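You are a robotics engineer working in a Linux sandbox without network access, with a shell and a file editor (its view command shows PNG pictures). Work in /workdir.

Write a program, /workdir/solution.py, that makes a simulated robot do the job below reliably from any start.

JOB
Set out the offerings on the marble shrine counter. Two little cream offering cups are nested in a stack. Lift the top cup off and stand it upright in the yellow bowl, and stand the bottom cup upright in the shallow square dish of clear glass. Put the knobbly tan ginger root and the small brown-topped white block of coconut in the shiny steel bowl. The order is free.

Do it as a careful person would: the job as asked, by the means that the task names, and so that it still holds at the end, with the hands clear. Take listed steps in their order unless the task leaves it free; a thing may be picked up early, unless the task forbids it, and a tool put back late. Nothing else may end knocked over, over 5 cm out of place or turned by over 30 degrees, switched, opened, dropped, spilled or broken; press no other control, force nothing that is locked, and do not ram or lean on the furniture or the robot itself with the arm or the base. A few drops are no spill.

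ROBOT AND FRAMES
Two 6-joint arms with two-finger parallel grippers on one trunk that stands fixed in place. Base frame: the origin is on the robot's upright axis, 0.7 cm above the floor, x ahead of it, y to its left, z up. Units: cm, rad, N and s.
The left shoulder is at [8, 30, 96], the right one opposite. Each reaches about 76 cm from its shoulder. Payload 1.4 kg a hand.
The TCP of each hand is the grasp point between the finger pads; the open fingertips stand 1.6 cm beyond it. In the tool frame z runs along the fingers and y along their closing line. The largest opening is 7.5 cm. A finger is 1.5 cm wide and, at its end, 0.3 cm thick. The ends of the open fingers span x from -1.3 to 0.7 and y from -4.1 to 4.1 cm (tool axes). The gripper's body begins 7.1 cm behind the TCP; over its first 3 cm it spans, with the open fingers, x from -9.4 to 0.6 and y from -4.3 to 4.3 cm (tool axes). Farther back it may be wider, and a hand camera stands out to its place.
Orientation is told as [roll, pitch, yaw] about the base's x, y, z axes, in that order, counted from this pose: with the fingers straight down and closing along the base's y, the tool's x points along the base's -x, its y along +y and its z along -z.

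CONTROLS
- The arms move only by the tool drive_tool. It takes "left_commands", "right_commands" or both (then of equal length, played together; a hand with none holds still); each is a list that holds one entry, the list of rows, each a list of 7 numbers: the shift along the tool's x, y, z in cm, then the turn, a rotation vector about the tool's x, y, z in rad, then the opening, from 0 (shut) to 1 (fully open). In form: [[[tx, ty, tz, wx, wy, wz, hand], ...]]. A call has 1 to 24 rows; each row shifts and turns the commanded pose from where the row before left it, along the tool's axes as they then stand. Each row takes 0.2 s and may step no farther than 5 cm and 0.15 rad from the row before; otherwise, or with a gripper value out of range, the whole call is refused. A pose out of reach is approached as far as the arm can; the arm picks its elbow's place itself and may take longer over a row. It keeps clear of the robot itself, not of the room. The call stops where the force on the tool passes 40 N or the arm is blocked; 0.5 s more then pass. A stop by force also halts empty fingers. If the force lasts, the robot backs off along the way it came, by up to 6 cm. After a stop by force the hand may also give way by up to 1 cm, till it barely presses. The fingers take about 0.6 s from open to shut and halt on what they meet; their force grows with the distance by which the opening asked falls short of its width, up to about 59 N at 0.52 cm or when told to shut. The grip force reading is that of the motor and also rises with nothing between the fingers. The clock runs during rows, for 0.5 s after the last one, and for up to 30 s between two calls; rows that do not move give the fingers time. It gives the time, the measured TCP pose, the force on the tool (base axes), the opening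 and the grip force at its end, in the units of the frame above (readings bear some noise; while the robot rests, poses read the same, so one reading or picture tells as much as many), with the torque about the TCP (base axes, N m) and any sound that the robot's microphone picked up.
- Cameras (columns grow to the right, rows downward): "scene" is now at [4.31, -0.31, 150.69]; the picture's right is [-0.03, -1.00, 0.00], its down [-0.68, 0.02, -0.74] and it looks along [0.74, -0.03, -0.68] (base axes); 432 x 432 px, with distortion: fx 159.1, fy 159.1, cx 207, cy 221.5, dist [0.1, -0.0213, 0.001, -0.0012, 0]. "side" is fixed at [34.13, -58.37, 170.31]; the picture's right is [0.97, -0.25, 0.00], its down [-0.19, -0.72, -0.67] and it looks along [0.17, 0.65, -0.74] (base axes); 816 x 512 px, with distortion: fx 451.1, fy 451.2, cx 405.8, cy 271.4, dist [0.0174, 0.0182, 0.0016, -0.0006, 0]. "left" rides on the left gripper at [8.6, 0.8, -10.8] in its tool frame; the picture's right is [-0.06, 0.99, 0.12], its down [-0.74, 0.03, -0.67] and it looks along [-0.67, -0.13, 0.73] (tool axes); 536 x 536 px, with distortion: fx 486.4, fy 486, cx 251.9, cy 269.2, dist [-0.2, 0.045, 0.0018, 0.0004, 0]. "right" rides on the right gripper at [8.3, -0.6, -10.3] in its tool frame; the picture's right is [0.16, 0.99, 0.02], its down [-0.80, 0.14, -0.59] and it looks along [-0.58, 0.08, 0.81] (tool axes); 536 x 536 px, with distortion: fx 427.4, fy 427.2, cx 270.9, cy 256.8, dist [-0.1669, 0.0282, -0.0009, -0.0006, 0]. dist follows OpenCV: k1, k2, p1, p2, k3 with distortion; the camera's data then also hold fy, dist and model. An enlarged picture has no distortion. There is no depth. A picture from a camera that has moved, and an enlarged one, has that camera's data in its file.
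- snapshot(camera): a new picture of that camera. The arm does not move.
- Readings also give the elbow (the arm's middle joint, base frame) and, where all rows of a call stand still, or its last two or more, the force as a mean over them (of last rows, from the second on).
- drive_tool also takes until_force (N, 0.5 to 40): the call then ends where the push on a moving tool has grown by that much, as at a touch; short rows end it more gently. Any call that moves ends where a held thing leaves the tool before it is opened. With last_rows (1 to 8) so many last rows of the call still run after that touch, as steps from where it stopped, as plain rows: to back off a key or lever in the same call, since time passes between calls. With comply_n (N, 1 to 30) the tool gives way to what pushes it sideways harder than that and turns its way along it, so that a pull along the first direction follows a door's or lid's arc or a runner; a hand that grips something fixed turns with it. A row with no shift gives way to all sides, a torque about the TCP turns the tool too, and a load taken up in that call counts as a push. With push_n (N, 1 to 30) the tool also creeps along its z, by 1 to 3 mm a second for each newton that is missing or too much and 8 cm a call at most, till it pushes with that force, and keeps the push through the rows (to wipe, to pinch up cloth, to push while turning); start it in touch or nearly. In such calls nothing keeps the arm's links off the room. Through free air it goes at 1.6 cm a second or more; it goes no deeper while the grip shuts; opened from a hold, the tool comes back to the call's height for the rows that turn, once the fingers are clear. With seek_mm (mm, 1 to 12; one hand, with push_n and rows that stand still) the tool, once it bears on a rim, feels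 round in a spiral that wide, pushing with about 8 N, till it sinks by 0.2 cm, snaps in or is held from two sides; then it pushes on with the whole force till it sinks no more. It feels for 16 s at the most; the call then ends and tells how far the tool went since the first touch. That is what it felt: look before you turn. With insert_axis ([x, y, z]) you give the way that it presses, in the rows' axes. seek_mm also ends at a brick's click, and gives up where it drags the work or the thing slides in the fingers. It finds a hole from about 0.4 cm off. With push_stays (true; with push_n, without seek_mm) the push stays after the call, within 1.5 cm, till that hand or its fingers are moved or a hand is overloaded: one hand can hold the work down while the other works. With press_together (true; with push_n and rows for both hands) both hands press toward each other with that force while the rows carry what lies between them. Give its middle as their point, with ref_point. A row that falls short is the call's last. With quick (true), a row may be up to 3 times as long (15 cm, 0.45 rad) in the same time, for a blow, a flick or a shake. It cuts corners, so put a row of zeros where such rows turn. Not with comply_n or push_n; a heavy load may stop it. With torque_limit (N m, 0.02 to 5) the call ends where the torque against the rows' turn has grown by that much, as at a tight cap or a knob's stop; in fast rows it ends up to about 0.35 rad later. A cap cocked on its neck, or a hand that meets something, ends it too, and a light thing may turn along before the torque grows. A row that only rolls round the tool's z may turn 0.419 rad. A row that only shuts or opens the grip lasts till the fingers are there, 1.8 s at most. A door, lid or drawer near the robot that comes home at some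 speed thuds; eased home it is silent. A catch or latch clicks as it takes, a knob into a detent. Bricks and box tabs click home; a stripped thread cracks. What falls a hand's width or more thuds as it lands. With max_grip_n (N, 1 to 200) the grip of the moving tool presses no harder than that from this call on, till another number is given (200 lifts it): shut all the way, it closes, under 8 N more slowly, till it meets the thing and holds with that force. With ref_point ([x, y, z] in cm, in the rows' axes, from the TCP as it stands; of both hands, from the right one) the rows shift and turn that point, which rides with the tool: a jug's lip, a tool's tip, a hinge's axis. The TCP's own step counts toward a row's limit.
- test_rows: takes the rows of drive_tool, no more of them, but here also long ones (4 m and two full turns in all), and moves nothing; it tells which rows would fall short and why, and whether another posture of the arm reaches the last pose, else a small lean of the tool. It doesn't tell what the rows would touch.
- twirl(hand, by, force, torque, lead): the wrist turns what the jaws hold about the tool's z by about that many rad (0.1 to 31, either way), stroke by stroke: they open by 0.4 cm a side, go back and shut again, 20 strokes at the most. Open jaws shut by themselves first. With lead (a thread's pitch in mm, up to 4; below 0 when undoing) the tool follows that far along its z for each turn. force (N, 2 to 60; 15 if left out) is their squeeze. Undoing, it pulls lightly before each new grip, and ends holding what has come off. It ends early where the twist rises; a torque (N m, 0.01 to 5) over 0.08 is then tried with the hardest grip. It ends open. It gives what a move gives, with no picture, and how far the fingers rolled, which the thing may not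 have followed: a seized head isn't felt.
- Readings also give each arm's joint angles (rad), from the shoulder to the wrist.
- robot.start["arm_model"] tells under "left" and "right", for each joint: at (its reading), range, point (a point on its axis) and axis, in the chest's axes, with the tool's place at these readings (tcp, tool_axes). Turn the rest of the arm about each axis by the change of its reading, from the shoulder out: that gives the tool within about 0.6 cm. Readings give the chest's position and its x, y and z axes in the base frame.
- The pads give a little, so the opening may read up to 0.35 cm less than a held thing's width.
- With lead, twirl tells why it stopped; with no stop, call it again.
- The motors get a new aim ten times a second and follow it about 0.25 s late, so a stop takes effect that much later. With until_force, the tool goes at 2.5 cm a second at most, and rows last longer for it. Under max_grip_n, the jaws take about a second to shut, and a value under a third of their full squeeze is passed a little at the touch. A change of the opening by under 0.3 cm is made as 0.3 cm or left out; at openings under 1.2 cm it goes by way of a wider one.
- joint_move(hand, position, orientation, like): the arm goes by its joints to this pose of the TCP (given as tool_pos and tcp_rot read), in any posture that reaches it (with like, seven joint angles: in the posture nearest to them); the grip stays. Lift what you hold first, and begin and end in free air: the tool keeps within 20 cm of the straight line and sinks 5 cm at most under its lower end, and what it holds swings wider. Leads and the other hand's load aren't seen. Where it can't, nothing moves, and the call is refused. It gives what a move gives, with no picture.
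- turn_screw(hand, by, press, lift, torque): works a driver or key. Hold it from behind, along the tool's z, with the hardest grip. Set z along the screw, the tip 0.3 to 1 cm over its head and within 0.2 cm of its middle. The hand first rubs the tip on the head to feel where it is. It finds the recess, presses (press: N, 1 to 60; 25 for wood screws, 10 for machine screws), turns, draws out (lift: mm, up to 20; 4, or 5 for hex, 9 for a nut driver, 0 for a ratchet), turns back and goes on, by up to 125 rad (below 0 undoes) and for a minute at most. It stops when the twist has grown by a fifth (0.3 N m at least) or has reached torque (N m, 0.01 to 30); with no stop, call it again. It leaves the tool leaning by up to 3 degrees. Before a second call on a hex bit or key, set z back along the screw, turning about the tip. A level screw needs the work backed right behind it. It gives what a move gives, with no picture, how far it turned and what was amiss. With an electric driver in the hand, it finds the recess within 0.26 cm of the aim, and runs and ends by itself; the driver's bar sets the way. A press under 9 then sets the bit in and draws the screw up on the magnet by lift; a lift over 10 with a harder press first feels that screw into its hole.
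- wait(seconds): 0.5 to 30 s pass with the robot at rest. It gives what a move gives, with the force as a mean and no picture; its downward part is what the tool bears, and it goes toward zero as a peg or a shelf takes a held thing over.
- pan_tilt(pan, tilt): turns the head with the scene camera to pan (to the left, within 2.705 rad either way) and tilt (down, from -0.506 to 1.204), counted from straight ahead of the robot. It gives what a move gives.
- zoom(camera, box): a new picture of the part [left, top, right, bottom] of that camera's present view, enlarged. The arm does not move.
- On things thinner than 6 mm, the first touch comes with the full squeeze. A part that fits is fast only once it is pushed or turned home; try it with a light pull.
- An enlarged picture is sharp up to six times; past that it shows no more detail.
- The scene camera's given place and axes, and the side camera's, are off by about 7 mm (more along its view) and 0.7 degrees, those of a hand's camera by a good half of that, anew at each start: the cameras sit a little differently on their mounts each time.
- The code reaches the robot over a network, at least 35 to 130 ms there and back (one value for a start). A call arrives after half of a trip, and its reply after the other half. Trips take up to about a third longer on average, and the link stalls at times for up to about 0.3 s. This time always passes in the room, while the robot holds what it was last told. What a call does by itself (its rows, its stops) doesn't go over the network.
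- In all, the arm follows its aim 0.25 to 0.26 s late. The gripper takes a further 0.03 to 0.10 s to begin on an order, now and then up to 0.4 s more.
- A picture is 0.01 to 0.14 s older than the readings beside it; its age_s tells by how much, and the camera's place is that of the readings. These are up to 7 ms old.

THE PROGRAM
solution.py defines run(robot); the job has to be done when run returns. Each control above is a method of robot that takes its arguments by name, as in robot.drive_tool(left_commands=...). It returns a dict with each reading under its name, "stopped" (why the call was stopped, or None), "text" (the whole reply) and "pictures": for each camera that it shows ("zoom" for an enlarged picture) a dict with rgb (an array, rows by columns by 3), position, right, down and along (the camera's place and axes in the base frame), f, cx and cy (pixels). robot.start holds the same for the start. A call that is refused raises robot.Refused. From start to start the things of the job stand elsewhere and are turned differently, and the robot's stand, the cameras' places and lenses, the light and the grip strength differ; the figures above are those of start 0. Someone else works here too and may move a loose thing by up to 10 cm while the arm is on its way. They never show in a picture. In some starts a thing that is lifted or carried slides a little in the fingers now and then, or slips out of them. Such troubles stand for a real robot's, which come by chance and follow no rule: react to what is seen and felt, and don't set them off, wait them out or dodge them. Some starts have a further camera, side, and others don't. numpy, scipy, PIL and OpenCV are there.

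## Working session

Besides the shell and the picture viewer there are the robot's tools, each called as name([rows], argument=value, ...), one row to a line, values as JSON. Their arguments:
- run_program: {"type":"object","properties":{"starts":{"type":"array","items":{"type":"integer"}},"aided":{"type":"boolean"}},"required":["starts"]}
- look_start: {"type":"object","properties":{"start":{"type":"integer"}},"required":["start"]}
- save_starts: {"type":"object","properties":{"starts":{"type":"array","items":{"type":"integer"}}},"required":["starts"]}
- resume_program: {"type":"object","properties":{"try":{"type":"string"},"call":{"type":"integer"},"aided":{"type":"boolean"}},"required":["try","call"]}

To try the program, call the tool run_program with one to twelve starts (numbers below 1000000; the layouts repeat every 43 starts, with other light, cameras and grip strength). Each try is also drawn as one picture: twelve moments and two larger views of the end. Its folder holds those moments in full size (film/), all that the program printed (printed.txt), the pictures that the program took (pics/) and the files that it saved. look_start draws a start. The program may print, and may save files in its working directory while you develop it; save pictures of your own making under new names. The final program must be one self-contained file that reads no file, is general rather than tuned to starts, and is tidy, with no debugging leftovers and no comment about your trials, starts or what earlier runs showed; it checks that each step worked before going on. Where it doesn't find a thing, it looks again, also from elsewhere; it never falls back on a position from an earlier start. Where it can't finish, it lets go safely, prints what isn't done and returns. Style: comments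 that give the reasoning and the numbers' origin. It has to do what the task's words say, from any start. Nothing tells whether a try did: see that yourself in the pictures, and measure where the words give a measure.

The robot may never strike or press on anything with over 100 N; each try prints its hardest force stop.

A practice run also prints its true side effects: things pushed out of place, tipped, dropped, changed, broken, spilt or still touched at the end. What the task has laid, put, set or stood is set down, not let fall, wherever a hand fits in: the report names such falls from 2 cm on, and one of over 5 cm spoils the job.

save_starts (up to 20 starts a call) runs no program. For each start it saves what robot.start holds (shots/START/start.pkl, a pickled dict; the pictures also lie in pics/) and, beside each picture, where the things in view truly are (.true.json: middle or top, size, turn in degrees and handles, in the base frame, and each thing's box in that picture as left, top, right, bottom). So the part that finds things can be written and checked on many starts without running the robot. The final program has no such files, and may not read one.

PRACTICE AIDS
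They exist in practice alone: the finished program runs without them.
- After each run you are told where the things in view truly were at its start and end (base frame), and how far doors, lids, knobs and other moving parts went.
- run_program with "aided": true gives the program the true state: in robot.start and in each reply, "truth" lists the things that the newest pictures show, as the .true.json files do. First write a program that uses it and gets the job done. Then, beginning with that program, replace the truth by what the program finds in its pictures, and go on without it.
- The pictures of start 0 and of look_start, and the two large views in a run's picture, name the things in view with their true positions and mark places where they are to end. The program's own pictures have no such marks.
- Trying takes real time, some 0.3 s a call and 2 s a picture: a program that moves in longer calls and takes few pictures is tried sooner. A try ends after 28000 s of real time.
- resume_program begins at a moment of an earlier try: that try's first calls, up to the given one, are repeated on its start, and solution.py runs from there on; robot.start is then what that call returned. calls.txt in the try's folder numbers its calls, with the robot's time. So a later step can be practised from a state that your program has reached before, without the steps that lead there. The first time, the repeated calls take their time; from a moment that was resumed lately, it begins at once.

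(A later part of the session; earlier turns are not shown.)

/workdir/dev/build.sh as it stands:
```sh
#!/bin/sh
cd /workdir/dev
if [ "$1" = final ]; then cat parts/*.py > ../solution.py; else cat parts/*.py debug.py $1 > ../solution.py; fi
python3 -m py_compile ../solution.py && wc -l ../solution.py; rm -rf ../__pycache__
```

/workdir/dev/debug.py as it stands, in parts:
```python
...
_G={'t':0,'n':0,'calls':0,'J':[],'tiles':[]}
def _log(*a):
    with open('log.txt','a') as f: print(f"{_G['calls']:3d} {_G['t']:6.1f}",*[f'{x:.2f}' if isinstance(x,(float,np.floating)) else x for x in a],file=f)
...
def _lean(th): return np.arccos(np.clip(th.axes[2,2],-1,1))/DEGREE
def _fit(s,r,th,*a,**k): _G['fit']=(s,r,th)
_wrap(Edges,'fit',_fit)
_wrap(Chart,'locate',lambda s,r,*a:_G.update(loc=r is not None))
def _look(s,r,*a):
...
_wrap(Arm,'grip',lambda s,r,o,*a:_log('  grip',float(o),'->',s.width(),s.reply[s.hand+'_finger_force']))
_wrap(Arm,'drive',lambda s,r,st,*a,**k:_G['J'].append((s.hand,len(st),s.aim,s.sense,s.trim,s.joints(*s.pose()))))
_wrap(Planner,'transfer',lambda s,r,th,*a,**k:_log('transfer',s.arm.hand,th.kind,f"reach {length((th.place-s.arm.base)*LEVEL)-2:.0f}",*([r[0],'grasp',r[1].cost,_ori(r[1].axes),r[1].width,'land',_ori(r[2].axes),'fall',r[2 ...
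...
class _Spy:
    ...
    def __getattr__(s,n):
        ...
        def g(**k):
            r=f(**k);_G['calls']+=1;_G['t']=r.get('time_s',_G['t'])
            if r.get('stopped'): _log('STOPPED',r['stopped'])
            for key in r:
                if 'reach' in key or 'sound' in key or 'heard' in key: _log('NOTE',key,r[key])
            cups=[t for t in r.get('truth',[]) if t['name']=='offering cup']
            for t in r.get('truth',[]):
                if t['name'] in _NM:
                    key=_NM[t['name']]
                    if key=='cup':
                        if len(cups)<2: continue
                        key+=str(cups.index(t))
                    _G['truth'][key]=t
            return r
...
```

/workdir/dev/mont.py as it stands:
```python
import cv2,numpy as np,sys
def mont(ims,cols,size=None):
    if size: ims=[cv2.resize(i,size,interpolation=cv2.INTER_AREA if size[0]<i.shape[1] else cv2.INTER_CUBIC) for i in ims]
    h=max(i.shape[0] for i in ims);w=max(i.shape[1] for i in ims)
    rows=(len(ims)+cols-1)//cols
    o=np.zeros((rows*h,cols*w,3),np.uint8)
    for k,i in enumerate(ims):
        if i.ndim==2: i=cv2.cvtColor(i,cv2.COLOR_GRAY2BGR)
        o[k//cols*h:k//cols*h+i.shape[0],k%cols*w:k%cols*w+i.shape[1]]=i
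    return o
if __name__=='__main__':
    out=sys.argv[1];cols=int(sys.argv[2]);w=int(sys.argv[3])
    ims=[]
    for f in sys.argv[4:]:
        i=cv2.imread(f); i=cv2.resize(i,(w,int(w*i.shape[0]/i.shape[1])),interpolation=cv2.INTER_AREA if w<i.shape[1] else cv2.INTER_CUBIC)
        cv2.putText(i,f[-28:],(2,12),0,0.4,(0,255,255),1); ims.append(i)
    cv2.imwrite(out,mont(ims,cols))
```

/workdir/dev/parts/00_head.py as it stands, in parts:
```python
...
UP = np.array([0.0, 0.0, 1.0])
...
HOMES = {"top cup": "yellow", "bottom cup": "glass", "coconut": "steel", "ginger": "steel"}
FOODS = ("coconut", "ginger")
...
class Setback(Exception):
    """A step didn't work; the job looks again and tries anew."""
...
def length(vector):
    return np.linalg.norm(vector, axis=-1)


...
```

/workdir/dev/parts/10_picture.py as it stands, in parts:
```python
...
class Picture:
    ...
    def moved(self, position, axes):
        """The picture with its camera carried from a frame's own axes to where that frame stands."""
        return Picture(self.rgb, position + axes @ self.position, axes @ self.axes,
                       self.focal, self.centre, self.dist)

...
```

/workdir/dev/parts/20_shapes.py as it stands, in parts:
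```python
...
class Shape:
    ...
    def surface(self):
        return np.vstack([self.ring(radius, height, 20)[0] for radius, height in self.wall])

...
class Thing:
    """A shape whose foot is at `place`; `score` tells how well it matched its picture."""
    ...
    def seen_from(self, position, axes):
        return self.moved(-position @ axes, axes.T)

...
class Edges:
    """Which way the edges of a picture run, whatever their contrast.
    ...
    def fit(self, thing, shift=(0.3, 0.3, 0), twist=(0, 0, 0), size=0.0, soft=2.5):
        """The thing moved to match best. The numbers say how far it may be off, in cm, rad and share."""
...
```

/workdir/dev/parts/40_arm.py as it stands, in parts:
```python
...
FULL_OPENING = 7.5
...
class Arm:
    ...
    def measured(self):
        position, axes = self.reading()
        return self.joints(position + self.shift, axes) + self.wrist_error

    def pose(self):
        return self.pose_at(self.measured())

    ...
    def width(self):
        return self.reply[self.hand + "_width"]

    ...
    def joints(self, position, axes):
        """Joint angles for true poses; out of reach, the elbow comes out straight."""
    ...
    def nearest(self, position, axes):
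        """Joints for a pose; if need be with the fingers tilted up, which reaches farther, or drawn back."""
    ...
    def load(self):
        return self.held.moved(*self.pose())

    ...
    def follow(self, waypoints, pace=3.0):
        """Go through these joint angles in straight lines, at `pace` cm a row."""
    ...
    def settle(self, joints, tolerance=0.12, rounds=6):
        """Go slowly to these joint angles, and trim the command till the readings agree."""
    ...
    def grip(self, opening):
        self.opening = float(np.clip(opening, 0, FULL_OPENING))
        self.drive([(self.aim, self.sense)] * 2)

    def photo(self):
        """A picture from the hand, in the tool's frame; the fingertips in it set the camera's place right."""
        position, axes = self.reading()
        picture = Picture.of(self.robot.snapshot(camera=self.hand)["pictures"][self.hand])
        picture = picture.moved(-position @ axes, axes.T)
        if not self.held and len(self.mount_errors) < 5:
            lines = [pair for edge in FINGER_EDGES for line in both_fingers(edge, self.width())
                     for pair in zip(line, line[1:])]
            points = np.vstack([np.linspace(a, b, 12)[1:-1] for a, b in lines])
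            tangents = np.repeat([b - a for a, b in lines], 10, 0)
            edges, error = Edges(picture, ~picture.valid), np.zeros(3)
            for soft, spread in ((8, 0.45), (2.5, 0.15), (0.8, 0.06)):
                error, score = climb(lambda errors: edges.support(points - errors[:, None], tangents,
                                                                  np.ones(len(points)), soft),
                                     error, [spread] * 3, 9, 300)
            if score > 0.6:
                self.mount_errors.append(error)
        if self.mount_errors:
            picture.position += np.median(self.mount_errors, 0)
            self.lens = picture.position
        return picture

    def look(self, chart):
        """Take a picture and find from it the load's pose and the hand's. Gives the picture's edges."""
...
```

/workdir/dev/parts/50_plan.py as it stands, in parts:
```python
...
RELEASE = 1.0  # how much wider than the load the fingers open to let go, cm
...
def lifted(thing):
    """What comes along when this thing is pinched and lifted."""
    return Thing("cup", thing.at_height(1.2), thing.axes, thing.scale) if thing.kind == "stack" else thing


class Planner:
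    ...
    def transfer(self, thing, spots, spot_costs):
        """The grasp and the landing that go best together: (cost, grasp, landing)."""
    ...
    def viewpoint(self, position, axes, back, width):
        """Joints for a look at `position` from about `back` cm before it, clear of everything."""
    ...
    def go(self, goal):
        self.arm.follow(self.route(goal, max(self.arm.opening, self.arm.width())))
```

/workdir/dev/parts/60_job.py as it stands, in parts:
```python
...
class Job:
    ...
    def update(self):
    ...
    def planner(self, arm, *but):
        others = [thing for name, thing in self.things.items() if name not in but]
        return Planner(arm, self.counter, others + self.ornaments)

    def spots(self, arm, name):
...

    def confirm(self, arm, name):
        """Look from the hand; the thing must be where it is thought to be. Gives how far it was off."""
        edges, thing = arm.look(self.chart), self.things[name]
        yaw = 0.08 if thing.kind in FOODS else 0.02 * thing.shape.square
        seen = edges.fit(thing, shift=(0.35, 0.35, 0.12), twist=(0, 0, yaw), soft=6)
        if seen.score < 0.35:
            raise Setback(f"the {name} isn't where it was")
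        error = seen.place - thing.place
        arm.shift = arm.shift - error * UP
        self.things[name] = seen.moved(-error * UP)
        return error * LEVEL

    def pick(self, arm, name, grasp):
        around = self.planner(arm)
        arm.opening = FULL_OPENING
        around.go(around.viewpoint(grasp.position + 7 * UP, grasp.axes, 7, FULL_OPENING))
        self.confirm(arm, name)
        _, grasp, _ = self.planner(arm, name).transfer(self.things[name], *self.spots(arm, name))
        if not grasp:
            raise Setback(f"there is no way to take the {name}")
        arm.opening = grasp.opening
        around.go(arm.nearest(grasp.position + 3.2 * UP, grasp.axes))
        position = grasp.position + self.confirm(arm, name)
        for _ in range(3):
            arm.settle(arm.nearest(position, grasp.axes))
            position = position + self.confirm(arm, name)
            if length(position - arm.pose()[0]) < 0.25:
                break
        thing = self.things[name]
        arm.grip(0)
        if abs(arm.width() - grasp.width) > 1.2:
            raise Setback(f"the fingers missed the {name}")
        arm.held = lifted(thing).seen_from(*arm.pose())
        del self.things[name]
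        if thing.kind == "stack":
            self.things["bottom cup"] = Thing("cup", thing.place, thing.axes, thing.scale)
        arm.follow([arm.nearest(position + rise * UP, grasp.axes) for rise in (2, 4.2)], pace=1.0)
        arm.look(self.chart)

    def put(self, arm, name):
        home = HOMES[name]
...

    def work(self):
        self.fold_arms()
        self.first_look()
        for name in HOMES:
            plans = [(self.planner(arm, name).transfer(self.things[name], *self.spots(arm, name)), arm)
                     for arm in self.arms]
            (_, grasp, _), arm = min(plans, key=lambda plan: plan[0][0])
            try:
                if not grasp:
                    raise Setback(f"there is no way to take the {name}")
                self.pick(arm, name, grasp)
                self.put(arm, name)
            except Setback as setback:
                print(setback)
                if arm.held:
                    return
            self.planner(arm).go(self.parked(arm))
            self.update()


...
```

run_program(starts=[47,49,52], aided=true)

```text
start 47: the program ran to its end; ended at 61 s after 43 calls; force stops 0; side effects: offering cup is still touched; picture: runs/008_start47/film.png
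truly, at the start (base frame, cm): offering cup middle [56.8, -12.3, 97.5], turned 176.0 degrees; yellow dish middle [59.5, -31.5, 97.6], turned 162.0 degrees; offering cup middle [56.8, -12.3, 96.3], turned 176.0 degrees; glass ashtray middle [57.8, -46.9, 95.9], turned -122.0 degrees; fresh ginger root middle [65.0, 29.7, 95.6], turned -56.0 degrees; weighing bowl middle [57.8, 4.1, 97.3], turned -95.0 degrees; dried coconut piece middle [55.1, 22.0, 95.3], turned -145.0 degrees; incense bowl middle [64.8, 44.9, 99.1], turned -162.0 degrees; pagoda ornament middle [78.9, 20.7, 107.4], turned -172.0 degrees
truly, at the end (base frame, cm): offering cup middle [56.7, -12.6, 99.7], turned 175.0 degrees; yellow dish middle [59.5, -31.5, 97.6], turned 162.0 degrees; offering cup middle [56.6, -12.5, 96.3], turned 175.0 degrees; glass ashtray middle [57.8, -46.9, 95.9], turned -122.0 degrees; fresh ginger root middle [65.0, 29.7, 95.6], turned -56.0 degrees; weighing bowl middle [57.8, 4.1, 97.3], turned -95.0 degrees; dried coconut piece middle [55.1, 22.0, 95.3], turned -145.0 degrees; pagoda ornament middle [74.3, -39.9, 110.1], turned -179.0 degrees; pagoda ornament middle [78.9, 20.7, 107.4], turned -172.0 degrees
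grip 29.7 [0. 0. 0.] [[56.8, -12.4, 97.6], [56.8, -12.4, 96.3]]
lift 31.6 [ 0.07 -0.1   0.82] [[56.8, -12.5, 98.4], [56.8, -12.5, 97.1]]
wait 33.2 [ 0.07 -0.1   0.83] [[56.8, -12.5, 98.4], [56.8, -12.5, 97.1]]
wait 34.8 [ 0.07 -0.1   0.83] [[56.8, -12.5, 98.4], [56.8, -12.5, 97.1]]
wait 36.4 [ 0.07 -0.1   0.83] [[56.8, -12.5, 98.4], [56.6, -12.5, 96.3]]
wait 38.0 [ 0.07 -0.1   0.83] [[56.8, -12.5, 98.4], [56.6, -12.5, 96.3]]
wait 39.7 [ 0.07 -0.1   0.83] [[56.8, -12.5, 98.4], [56.6, -12.5, 96.3]]
wait 41.3 [ 0.07 -0.1   0.83] [[56.8, -12.5, 98.4], [56.6, -12.5, 96.3]]
wait 46.9 [ 0.07 -0.1   0.83] [[56.8, -12.5, 98.4], [56.6, -12.5, 96.3]]
wait 52.5 [ 0.07 -0.1   0.83] [[56.8, -12.5, 98.4], [56.6, -12.5, 96.3]]
wait 58.1 [ 0.07 -0.1   0.83] [[56.8, -12.5, 98.4], [56.6, -12.5, 96.3]]
lift 60.7 [-0.14 -0.09  2.12] [[56.7, -12.6, 99.7], [56.6, -12.5, 96.3]]

start 49: the program ran to its end; ended at 57 s after 40 calls; force stops 0; side effects: offering cup is still touched; picture: runs/008_start49/film.png
truly, at the start (base frame, cm): offering cup middle [55.2, -4.6, 97.4], turned 179.0 degrees; yellow dish middle [55.9, -18.3, 97.5], turned -12.0 degrees; offering cup middle [55.2, -4.6, 96.2], turned 179.0 degrees; glass ashtray middle [56.4, -33.3, 95.7], turned -87.0 degrees; fresh ginger root middle [63.2, 34.0, 95.5], turned -42.0 degrees; weighing bowl middle [64.5, 2.8, 97.2], turned -92.0 degrees; dried coconut piece middle [61.8, 22.8, 95.2], turned 108.0 degrees; incense bowl middle [61.3, 51.0, 99.0], turned -133.0 degrees; pagoda ornament middle [73.6, 34.3, 107.2], turned 141.0 degrees
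truly, at the end (base frame, cm): offering cup middle [55.2, -4.7, 99.5], turned 179.0 degrees; yellow dish middle [55.9, -18.3, 97.5], turned -12.0 degrees; offering cup middle [55.0, -4.7, 96.2], turned 180.0 degrees; glass ashtray middle [56.4, -33.3, 95.7], turned -87.0 degrees; fresh ginger root middle [63.2, 34.0, 95.5], turned -42.0 degrees; weighing bowl middle [64.5, 2.8, 97.2], turned -92.0 degrees; dried coconut piece middle [61.8, 22.8, 95.2], turned 108.0 degrees; pagoda ornament middle [73.0, -20.8, 110.3], turned 157.0 degrees; pagoda ornament middle [73.6, 34.3, 107.2], turned 141.0 degrees
grip 28.2 [0. 0. 0.] [[55.2, -4.7, 97.4], [55.2, -4.7, 96.2]]
lift 29.2 [-0.16 -0.08  1.04] [[55.1, -4.8, 98.5], [55.1, -4.8, 97.2]]
wait 30.8 [-0.19 -0.09  1.05] [[55.0, -4.8, 98.5], [55.0, -4.8, 97.2]]
wait 32.4 [-0.19 -0.09  1.05] [[55.0, -4.8, 98.5], [55.0, -4.8, 97.2]]
wait 34.0 [-0.19 -0.09  1.05] [[55.0, -4.8, 98.5], [55.0, -4.7, 96.3]]
wait 35.6 [-0.19 -0.09  1.05] [[55.0, -4.8, 98.5], [55.0, -4.7, 96.2]]
wait 37.2 [-0.19 -0.09  1.05] [[55.0, -4.8, 98.5], [55.0, -4.7, 96.2]]
wait 38.8 [-0.19 -0.09  1.05] [[55.0, -4.8, 98.5], [55.0, -4.7, 96.2]]
wait 44.4 [-0.19 -0.09  1.05] [[55.0, -4.8, 98.5], [55.0, -4.7, 96.2]]
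wait 50.0 [-0.19 -0.09  1.05] [[55.0, -4.8, 98.5], [55.0, -4.7, 96.2]]
wait 55.5 [-0.19 -0.09  1.05] [[55.0, -4.8, 98.5], [55.0, -4.7, 96.2]]
lift 57.3 [-0.04 -0.    2.04] [[55.2, -4.7, 99.5], [55.0, -4.7, 96.2]]

start 52: the program ran to its end; ended at 62 s after 43 calls; force stops 0; side effects: offering cup is still touched; picture: runs/008_start52/film.png
truly, at the start (base frame, cm): offering cup middle [53.8, -2.0, 98.8], turned -179.0 degrees; yellow dish middle [51.7, -13.3, 98.9], turned 135.0 degrees; offering cup middle [53.8, -2.0, 97.6], turned -179.0 degrees; glass ashtray middle [58.9, -32.6, 97.1], turned -156.0 degrees; fresh ginger root middle [62.8, 35.5, 96.9], turned 61.0 degrees; weighing bowl middle [60.9, 16.0, 98.6], turned -145.0 degrees; dried coconut piece middle [49.2, 32.6, 96.6], turned -1.0 degrees; incense bowl middle [58.5, 54.6, 100.4], turned -141.0 degrees
truly, at the end (base frame, cm): offering cup middle [53.8, -2.1, 100.8], turned -179.0 degrees; yellow dish middle [51.7, -13.3, 98.9], turned 135.0 degrees; offering cup middle [53.7, -1.9, 97.6], turned -178.0 degrees; glass ashtray middle [58.9, -32.6, 97.1], turned -156.0 degrees; fresh ginger root middle [62.8, 35.5, 96.9], turned 61.0 degrees; weighing bowl middle [60.9, 16.0, 98.6], turned -145.0 degrees; dried coconut piece middle [49.2, 32.6, 96.6], turned -1.0 degrees; pagoda ornament middle [73.1, -28.0, 111.0], turned -140.0 degrees
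grip 30.1 [0. 0. 0.] [[53.8, -2.0, 98.9], [53.8, -2.0, 97.7]]
lift 32.8 [ 0.07 -0.05  1.  ] [[53.9, -2.1, 99.9], [53.9, -2.0, 98.6]]
wait 34.5 [ 0.07 -0.04  1.02] [[53.9, -2.1, 99.9], [53.9, -2.0, 98.6]]
wait 36.2 [ 0.07 -0.04  1.02] [[53.9, -2.1, 99.9], [53.7, -1.9, 97.6]]
wait 37.9 [ 0.07 -0.04  1.02] [[53.9, -2.1, 99.9], [53.7, -1.9, 97.6]]
wait 39.6 [ 0.07 -0.04  1.02] [[53.9, -2.1, 99.9], [53.7, -1.9, 97.6]]
wait 41.4 [ 0.07 -0.04  1.02] [[53.9, -2.1, 99.9], [53.7, -1.9, 97.6]]
wait 43.1 [ 0.07 -0.04  1.02] [[53.9, -2.1, 99.9], [53.7, -1.9, 97.6]]
wait 48.8 [ 0.07 -0.04  1.02] [[53.9, -2.1, 99.9], [53.7, -1.9, 97.6]]
wait 54.5 [ 0.07 -0.04  1.02] [[53.9, -2.1, 99.9], [53.7, -1.9, 97.6]]
wait 60.3 [ 0.07 -0.04  1.02] [[53.9, -2.1, 99.9], [53.7, -1.9, 97.6]]
lift 62.2 [-0.03 -0.09  1.89] [[53.8, -2.1, 100.8], [53.7, -1.9, 97.6]]
```

```bash
cd /workdir/dev && python3 - <<'EOF'
s=open('parts/60_job.py').read()
a=s.index('    def confirm(');b=s.index("    def work(")
s=s[:a]+'''    def confirm(self, arm, name):
        """Look from the hand: is the thing where it is thought to be? If so, its place is refined."""
        edges, thing = arm.look(self.chart), self.things[name]
        yaw = 0.08 if thing.kind in FOODS else 0.02 * thing.shape.square
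        seen = edges.fit(thing, shift=(0.35, 0.35, 0.1), twist=(0, 0, yaw), soft=6)
        if seen.score < 0.33:
            return False
        too_high = (seen.place - thing.place) * UP  # it stands on the counter, so this is the hand's error
        arm.shift = arm.shift - too_high
        self.things[name] = seen.moved(-too_high)
        return True

    def pick(self, arm, name, grasp):
        def sighted():
            if not self.confirm(arm, name):
                raise Setback(f"the {name} isn't where it was")
            return self.things[name]

        around = self.planner(arm)
        arm.opening = FULL_OPENING
        around.go(around.viewpoint(grasp.position + 7 * UP, grasp.axes, 7, FULL_OPENING))
        thing = sighted()
        _, grasp, _ = self.planner(arm, name).transfer(thing, *self.spots(arm, name))
        if not grasp:
            raise Setback(f"there is no way to take the {name}")
        offset = grasp.position - thing.place
        arm.opening = grasp.opening
        around.go(arm.nearest(grasp.position + 3.2 * UP, grasp.axes))
        thing = sighted()
        for _ in range(3):
            arm.settle(arm.nearest(thing.place + offset, grasp.axes))
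            thing = sighted()
            if length(thing.place + offset - arm.pose()[0]) < (0.25 if thing.kind == "stack" else 0.35):
                break
        arm.grip(0)
        if abs(arm.width() - grasp.width) > 1.2:
            raise Setback(f"the fingers missed the {name}")
        position, axes = arm.pose()
        arm.held = lifted(thing).seen_from(position, axes)
        del self.things[name]
        if thing.kind == "stack":
            self.things["bottom cup"] = Thing("cup", thing.place, thing.axes, thing.scale)
            self.part_cups(arm)
        arm.follow([arm.nearest(position + rise * UP, axes) for rise in (2, 4.2)], pace=1.0)
        arm.look(self.chart)

    def part_cups(self, arm):
        """Nested cups cling. Raise the top one just a little, and watch the other slide off it."""
        position, axes = arm.pose()
        arm.settle(arm.nearest(position + 0.8 * UP, axes), 0.2, 3)
        for _ in range(10):
            arm.pause(3.0)
            picture = arm.look(self.chart).picture
            edges = Edges(picture, ~picture.valid)
            standing, hanging = (edges.fit(cup, shift=(0.2, 0.2, 0.06), soft=4) for cup in
                                 (self.things["bottom cup"], self.things["bottom cup"].moved(arm.pose()[0] - position)))
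            if standing.score > hanging.score + 0.05:
                return
        raise Setback("the cups don't come apart")

    def put(self, arm, name):
        home = HOMES[name]

        def plan():
            landing = self.planner(arm).landing(arm.held, arm.width(), *self.spots(arm, name))
            if landing.position is None:
                raise Setback(f"the {home} is out of reach")
            bottom = arm.held.moved(landing.position, landing.axes).surface[:, 2].min()
            rise = max(self.things[home].surface[:, 2].max() + 1.5 - bottom, 1.0)
            return landing, landing.position + rise * UP

        last_seen = np.full(3, np.inf)
        for _ in range(5):
            landing, above = plan()
            around = self.planner(arm)
            around.go(around.viewpoint(above + UP, landing.axes, 11, arm.width()))
            if not self.confirm(arm, home):
                self.update()
                continue
            unmoved, last_seen = length(self.things[home].place - last_seen) < 1, self.things[home].place
            landing, above = plan()
            self.planner(arm).go(arm.nearest(above, landing.axes))
            if self.confirm(arm, home) or unmoved:
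                break
        else:
            raise Setback(f"the {home} isn't to be seen")
        landing, above = plan()
        arm.settle(arm.nearest(landing.position + 1.0 * UP, landing.axes), 0.2, 2)
        arm.settle(arm.nearest(landing.position - 0.1 * UP, landing.axes), 0.3, 1)
        arm.photo()
        self.things[name] = arm.load().moved(-landing.fall * UP)
        arm.held = None
        arm.grip(arm.width() + RELEASE)
        arm.follow([arm.nearest(landing.position + 1.5 * UP, landing.axes), arm.nearest(above, landing.axes)], 1.2)

'''+s[b:]
open('parts/60_job.py','w').write(s)
s=open('parts/40_arm.py').read()
s=s.replace('''    def photo(self):''','''    def pause(self, seconds):
        self.reply = self.robot.wait(seconds=seconds)

    def photo(self):''')
open('parts/40_arm.py','w').write(s)
s=open('debug.py').read()
s=s.replace("""def _fit(s,r,th,*a,**k): _G['fit']=(s,r,th)""","""def _fit(s,r,th,*a,**k):
    _G['fit']=(s,r,th)
    if k.get('soft')==4: _log('   part',r.score,r.place-th.place)""")
s=s.replace("""                    _G['truth'][key]=t""","""                    o=_G['truth'].get(key)
                    if o and key in ('yellow','steel','glass') and length(np.subtract(o['centre'],t['centre']))>.35: _log('TRUTH moved',key,o['centre'],t['centre'])
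                    _G['truth'][key]=t""")
s=s.replace("s.joints(*s.pose())","s.measured()")
open('debug.py','w').write(s)
EOF
sh build.sh
```

```text
1340 ../solution.py
```

run_program(starts=[43,44,47,50], aided=true)

```text
start 43: the program ran to its end; ended at 183 s after 137 calls; force stops 0; side effects: none; picture: runs/009_start43/film.png
truly, at the start (base frame, cm): offering cup middle [56.4, -3.5, 97.3], turned -174.0 degrees; yellow dish middle [67.2, -5.9, 97.4], turned 78.0 degrees; offering cup middle [56.4, -3.5, 96.1], turned -174.0 degrees; glass ashtray middle [56.4, -30.9, 95.7], turned 178.0 degrees; fresh ginger root middle [56.5, 27.2, 95.4], turned -103.0 degrees; weighing bowl middle [66.1, 13.5, 97.1], turned -99.0 degrees; dried coconut piece middle [59.4, 41.8, 95.1], turned -78.0 degrees; incense bowl middle [55.7, 54.6, 98.9], turned -175.0 degrees; pagoda ornament middle [68.6, 36.5, 105.8], turned -175.0 degrees; pagoda ornament middle [77.7, -25.8, 109.8], turned -127.0 degrees
truly, at the end (base frame, cm): offering cup middle [67.4, -6.0, 96.5], turned 180.0 degrees; yellow dish middle [67.2, -6.1, 97.4], turned 78.0 degrees; offering cup middle [56.3, -31.0, 97.0], turned 159.0 degrees; glass ashtray middle [56.4, -30.9, 95.7], turned 178.0 degrees; fresh ginger root middle [67.7, 14.2, 97.4], turned 166.0 degrees; weighing bowl middle [67.1, 13.0, 97.1], turned -98.0 degrees; dried coconut piece middle [68.5, 12.6, 95.5], turned -110.0 degrees

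start 44: the program ran to its end; ended at 168 s after 125 calls; force stops 0; side effects: none; picture: runs/009_start44/film.png
truly, at the start (base frame, cm): offering cup middle [46.5, -0.7, 98.3], turned 174.0 degrees; yellow dish middle [43.0, -13.4, 98.3], turned 143.0 degrees; offering cup middle [46.5, -0.7, 97.1], turned 174.0 degrees; glass ashtray middle [49.1, -34.7, 96.5], turned -109.0 degrees; fresh ginger root middle [60.2, 27.3, 96.4], turned -120.0 degrees; weighing bowl middle [55.7, 10.6, 98.1], turned -8.0 degrees; dried coconut piece middle [51.1, 29.1, 96.1], turned 101.0 degrees; offering vase middle [42.5, -72.1, 103.6], turned 168.0 degrees; pagoda ornament middle [57.6, -50.5, 114.5], turned 155.0 degrees; incense bowl middle [58.3, 54.0, 99.8], turned -157.0 degrees; pagoda ornament middle [68.5, 39.4, 107.1], turned 139.0 degrees; pagoda ornament middle [61.2, -22.3, 111.4], turned 145.0 degrees
truly, at the end (base frame, cm): offering cup middle [42.9, -13.2, 97.5], turned 162.0 degrees; yellow dish middle [43.0, -13.4, 98.3], turned 143.0 degrees; offering cup middle [48.9, -34.8, 97.9], turned 134.0 degrees; glass ashtray middle [49.1, -34.7, 96.5], turned -109.0 degrees; fresh ginger root middle [56.5, 11.8, 97.7], turned -171.0 degrees; weighing bowl middle [55.9, 10.4, 98.1], turned -9.0 degrees; dried coconut piece middle [55.7, 9.2, 96.5], turned 159.0 degrees; pagoda ornament middle [61.2, -22.3, 111.4], turned 145.0 degrees

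start 47: the program ran to its end; ended at 171 s after 125 calls; force stops 0; side effects: none; picture: runs/009_start47/film.png
truly, at the start (base frame, cm): offering cup middle [56.8, -12.3, 97.5], turned 176.0 degrees; yellow dish middle [59.5, -31.5, 97.6], turned 162.0 degrees; offering cup middle [56.8, -12.3, 96.3], turned 176.0 degrees; glass ashtray middle [57.8, -46.9, 95.9], turned -122.0 degrees; fresh ginger root middle [65.0, 29.7, 95.6], turned -56.0 degrees; weighing bowl middle [57.8, 4.1, 97.3], turned -95.0 degrees; dried coconut piece middle [55.1, 22.0, 95.3], turned -145.0 degrees; incense bowl middle [64.8, 44.9, 99.1], turned -162.0 degrees; pagoda ornament middle [78.9, 20.7, 107.4], turned -172.0 degrees
truly, at the end (base frame, cm): offering cup middle [58.9, -31.6, 96.7], turned 155.0 degrees; yellow dish middle [59.5, -31.5, 97.6], turned 162.0 degrees; offering cup middle [58.0, -47.1, 97.3], turned 138.0 degrees; glass ashtray middle [57.8, -46.9, 95.9], turned -122.0 degrees; fresh ginger root middle [57.7, 2.3, 96.9], turned -159.0 degrees; weighing bowl middle [57.9, 4.1, 97.3], turned -95.0 degrees; dried coconut piece middle [58.9, 4.8, 95.7], turned 148.0 degrees

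start 50: the program ran to its end; ended at 175 s after 140 calls; force stops 0; side effects: none; picture: runs/009_start50/film.png
truly, at the start (base frame, cm): offering cup middle [54.8, 6.5, 98.7], turned 179.0 degrees; yellow dish middle [65.8, 0.2, 98.7], turned -178.0 degrees; offering cup middle [54.8, 6.5, 97.5], turned 179.0 degrees; glass ashtray middle [50.6, -27.8, 97.0], turned 16.0 degrees; fresh ginger root middle [61.9, 39.0, 96.8], turned 108.0 degrees; weighing bowl middle [64.7, 21.9, 98.5], turned -145.0 degrees; dried coconut piece middle [55.0, 47.5, 96.5], turned 76.0 degrees; pagoda ornament middle [72.1, -19.5, 110.4], turned 171.0 degrees
truly, at the end (base frame, cm): offering cup middle [66.2, 0.0, 97.9], turned 173.0 degrees; yellow dish middle [65.6, -0.2, 98.7], turned -174.0 degrees; offering cup middle [51.1, -27.6, 98.4], turned 146.0 degrees; glass ashtray middle [50.6, -27.8, 97.0], turned 16.0 degrees; fresh ginger root middle [65.0, 21.7, 98.8], turned 79.0 degrees; weighing bowl middle [64.7, 21.9, 98.5], turned -145.0 degrees; dried coconut piece middle [65.1, 21.8, 96.9], turned -8.0 degrees
```

```bash
cd /workdir/runs && grep -v "  look" 009_start43/log.txt | cut -c1-250; cd 009_start43; python3 ../../dev/mont.py ../../dev/m.png 2 760 s*.jpg ../009_start50/$(cd ../009_start50; ls s*.jpg | tail -1)
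```

```text
  8    9.6 survey z 94.3 front 48.5 back 83.7 | yellow [68.2 -6.7 94.3] 0.76 | steel [67.  12.7 94.3] 0.67 | glass [ 57.4 -31.7  94.3] 0.60 | coconut [60.5 40.9 94.3] 0.74 | ginger [57.3 26.3 94.3] 0.97 | top cup [57.4 -4.2 94.3] 0.64 7.7s
  8    9.6 transfer left stack reach 60 8.19 grasp 0.22 yaw -26 tilt 66 4.70 land yaw -31 tilt 69 fall 1.58 0.2s
  8    9.6 transfer right stack reach 55 1.81 grasp 0.10 yaw 27 tilt 58 4.70 land yaw 21 tilt 58 fall 0.25 0.2s
 10   21.7   confirm top cup 0.71 [-0.01 -0.02 -0.02]
 10   21.7 transfer right stack reach 55 1.67 grasp 0.10 yaw 27 tilt 58 4.70 land yaw 21 tilt 55 fall 0.08 0.2s
 12   24.9   confirm top cup 0.67 [ 0.05  0.04 -0.05]
 14   27.7   settle [-0.04  0.    0.08] trim [  0   4   8 -14  -1   2] F [0.8, -0.2, 2.7]
 15   27.7   confirm top cup 0.69 [ 0.06  0.01 -0.03]
 16   30.4   grip 0.00 -> 4.70 10.80
 19   32.8   settle [-0.06 -0.01 -0.15] trim [  2  -3  -5 -14  -4   2] F [2.2, 2.1, -0.6]
 21   36.5    part 0.67 [-0.15 -0.09 -0.02]
 21   36.5    part 0.23 [-0.17 -0.02 -0.18]
 25   41.0   confirm yellow 0.77 [-0.03 -0.1  -0.05]
 27   43.6   confirm yellow 0.75 [0.14 0.09 0.23]
 29   46.6   settle [-0.09  0.04  0.09] trim [ -1  -3 -11   0  -3   2] F [-7.3, -2.1, -3.3]
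 30   47.7   settle [-0.03  0.02 -0.14] trim [ -1  -3 -11   0  -3   2] F [14.5, 6.2, 2.8]
 32   49.0   grip 5.70 -> 5.70 0.10
 39   55.7 survey z 94.3 front 48.5 back 83.7 | yellow [68.1 -6.8 94.3] 0.78 | steel [67.  12.7 94.3] 0.65 | glass [ 57.4 -31.7  94.3] 0.60 | coconut [60.5 40.9 94.3] 0.76 | ginger [57.3 26.3 94.3] 1.01 | bottom cup [57.3 -4.3 94.3] 0.66 | top cup [6
 39   55.7 transfer left cup reach 60 none 0.1s
 39   55.7 transfer right cup reach 55 0.02 grasp 0.00 yaw 27 tilt 40 4.70 land yaw -2 tilt 40 fall 0.00 0.0s
 41   60.8   confirm bottom cup 0.70 [-0.02 -0.01 -0.02]
 41   60.8 transfer right cup reach 55 0.02 grasp 0.00 yaw 27 tilt 40 4.70 land yaw -2 tilt 40 fall 0.00 0.0s
 43   63.3   confirm bottom cup 0.69 [-0.02  0.03 -0.  ]
 45   66.1   settle [-0.03 -0.04  0.07] trim [ -1 -12   9 -10   0   0] F [7.0, 3.5, 1.6]
 46   66.1   confirm bottom cup 0.67 [ 0.01  0.02 -0.02]
 47   68.9   grip 0.00 -> 4.70 11.70
 51   74.3   confirm glass 0.58 [-0.05  0.    0.17]
 53   76.1   confirm glass 0.56 [0.01 0.03 0.19]
 56   79.2   settle [ 0.02 -0.08  0.11] trim [ -2  -2  -3 -16  -4  -1] F [-4.5, -0.9, -2.2]
 58   81.1   settle [ 0.   -0.06 -0.21] trim [  0   1   5 -17  -3   1] F [-6.9, -0.6, -2.1]
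 60   82.2   grip 5.70 -> 5.70 0.00
 67   88.1 survey z 94.3 front 48.5 back 83.7 | yellow [68.1 -6.8 94.3] 0.78 | steel [67.  12.7 94.3] 0.66 | glass [ 57.5 -31.7  94.3] 0.57 | coconut [60.5 40.9 94.3] 0.76 | ginger [57.3 26.3 94.3] 1.01 | top cup [68.4 -6.8 94.7] 0.50 | bottom cup [ 
 67   88.1 transfer left coconut reach 54 5.54 grasp 2.77 yaw 23 tilt 52 4.05 land yaw -16 tilt 47 fall 0.64 0.4s
 67   88.1 transfer right coconut reach 87 none 0.0s
 69   94.5   confirm coconut 0.78 [-0.02 -0.02  0.03]
 69   94.5 transfer left coconut reach 54 5.04 grasp 3.04 yaw 23 tilt 52 4.05 land yaw -16 tilt 47 fall 0.14 0.3s
 71   97.2   confirm coconut 0.69 [-0.09 -0.07  0.07]
 74  100.8   settle [ 0.08  0.04 -0.06] trim [-1  9 -8  3  0 -3] F [-4.5, -1.2, -1.1]
 75  100.8   confirm coconut 0.65 [-0.12 -0.92  0.1 ]
 80  105.5   settle [-0.04  0.   -0.09] trim [  1 -10  -5   8   0  -3] F [-2.7, -0.7, -3.2]
 81  105.5   confirm coconut 0.60 [-0.73 -0.16  0.09]
 84  108.8   settle [-0.05  0.09  0.04] trim [ 2 -6 -3  3 -3  1] F [-5.5, -0.7, -1.8]
 85  108.8   confirm coconut 0.69 [-0.68 -0.09  0.15]
 86  112.4   grip 0.00 -> 3.98 15.50
 90  117.7   confirm steel 0.69 [ 0.11 -0.02 -0.07]
 92  120.3   confirm steel 0.75 [-0.01 -0.09  0.06]
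 94  123.6 TRUTH moved steel [66.1, 13.5, 97.1] [66.3, 13.2, 97.5]
 95  124.4 TRUTH moved steel [66.3, 13.2, 97.5] [67.1, 13.0, 97.5]
 95  124.4   settle [ 0.49 -0.06 -0.04] trim [ 2  8 14 -7  0  0] F [6.0, -1.6, 4.9]
 96  125.8 TRUTH moved steel [67.1, 13.0, 97.5] [67.6, 12.9, 97.1]
 97  126.6   settle [ 0.23 -0.05  0.28] trim [ 1 16 -6 20  1  1] F [-0.2, 0.4, 2.7]
 99  128.0 TRUTH moved steel [67.6, 12.9, 97.1] [67.3, 12.9, 97.3]
 99  128.0   grip 4.98 -> 4.97 0.20
106  134.9 survey z 94.3 front 48.5 back 83.7 | yellow [68.1 -6.8 94.3] 0.78 | steel [68.  12.2 94.3] 0.64 | glass [ 57.5 -31.7  94.3] 0.57 | ginger [57.3 26.3 94.3] 1.01 | top cup [68.4 -6.8 94.7] 0.49 | bottom cup [ 57.3 -31.8  95.2] 0.59 | coconut
106  134.9 transfer left ginger reach 49 4.17 grasp 1.18 yaw 68 tilt 48 3.00 land yaw -1 tilt 53 fall 1.73 1.9s
106  134.9 transfer right ginger reach 74 none 0.0s
109  145.7   confirm ginger 0.89 [ 0.01 -0.03  0.03]
109  145.7 transfer left ginger reach 49 4.26 grasp 1.31 yaw 68 tilt 48 3.00 land yaw -1 tilt 53 fall 1.72 2.0s
111  150.6   confirm ginger 0.79 [ 0.02  0.08 -0.  ]
116  156.1   settle [ 0.09 -0.07 -0.04] trim [  0  11 -17   7  -9  -2] F [-13.4, 6.3, -4.0]
117  156.1   confirm ginger 0.52 [-0.06 -0.23  0.  ]
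118  159.6   grip 0.00 -> 2.65 12.70
122  166.9   confirm steel 0.68 [ 0.07 -0.06 -0.05]
124  169.6   confirm steel 0.71 [-0.08 -0.19  0.  ]
127  173.3   settle [-0.02 -0.08  0.15] trim [ -1 -14  -5  -4   2  -2] F [10.4, -3.2, 1.5]
128  174.4   settle [ 0.01 -0.06 -0.01] trim [ -1 -14  -5  -4   2  -2] F [9.4, -3.8, 1.4]
130  175.7   grip 3.65 -> 3.65 0.00
137  182.2 survey z 94.3 front 48.5 back 83.7 | yellow [68.1 -6.8 94.3] 0.78 | steel [68.1 12.2 94.3] 0.70 | glass [ 57.5 -31.7  94.3] 0.57 | top cup [68.4 -6.8 94.7] 0.48 | bottom cup [ 57.3 -31.8  95.2] 0.59 | coconut [68.8 11.6 95.2] 0.54 | ginger
137  182.2 end cpu 30.75
```

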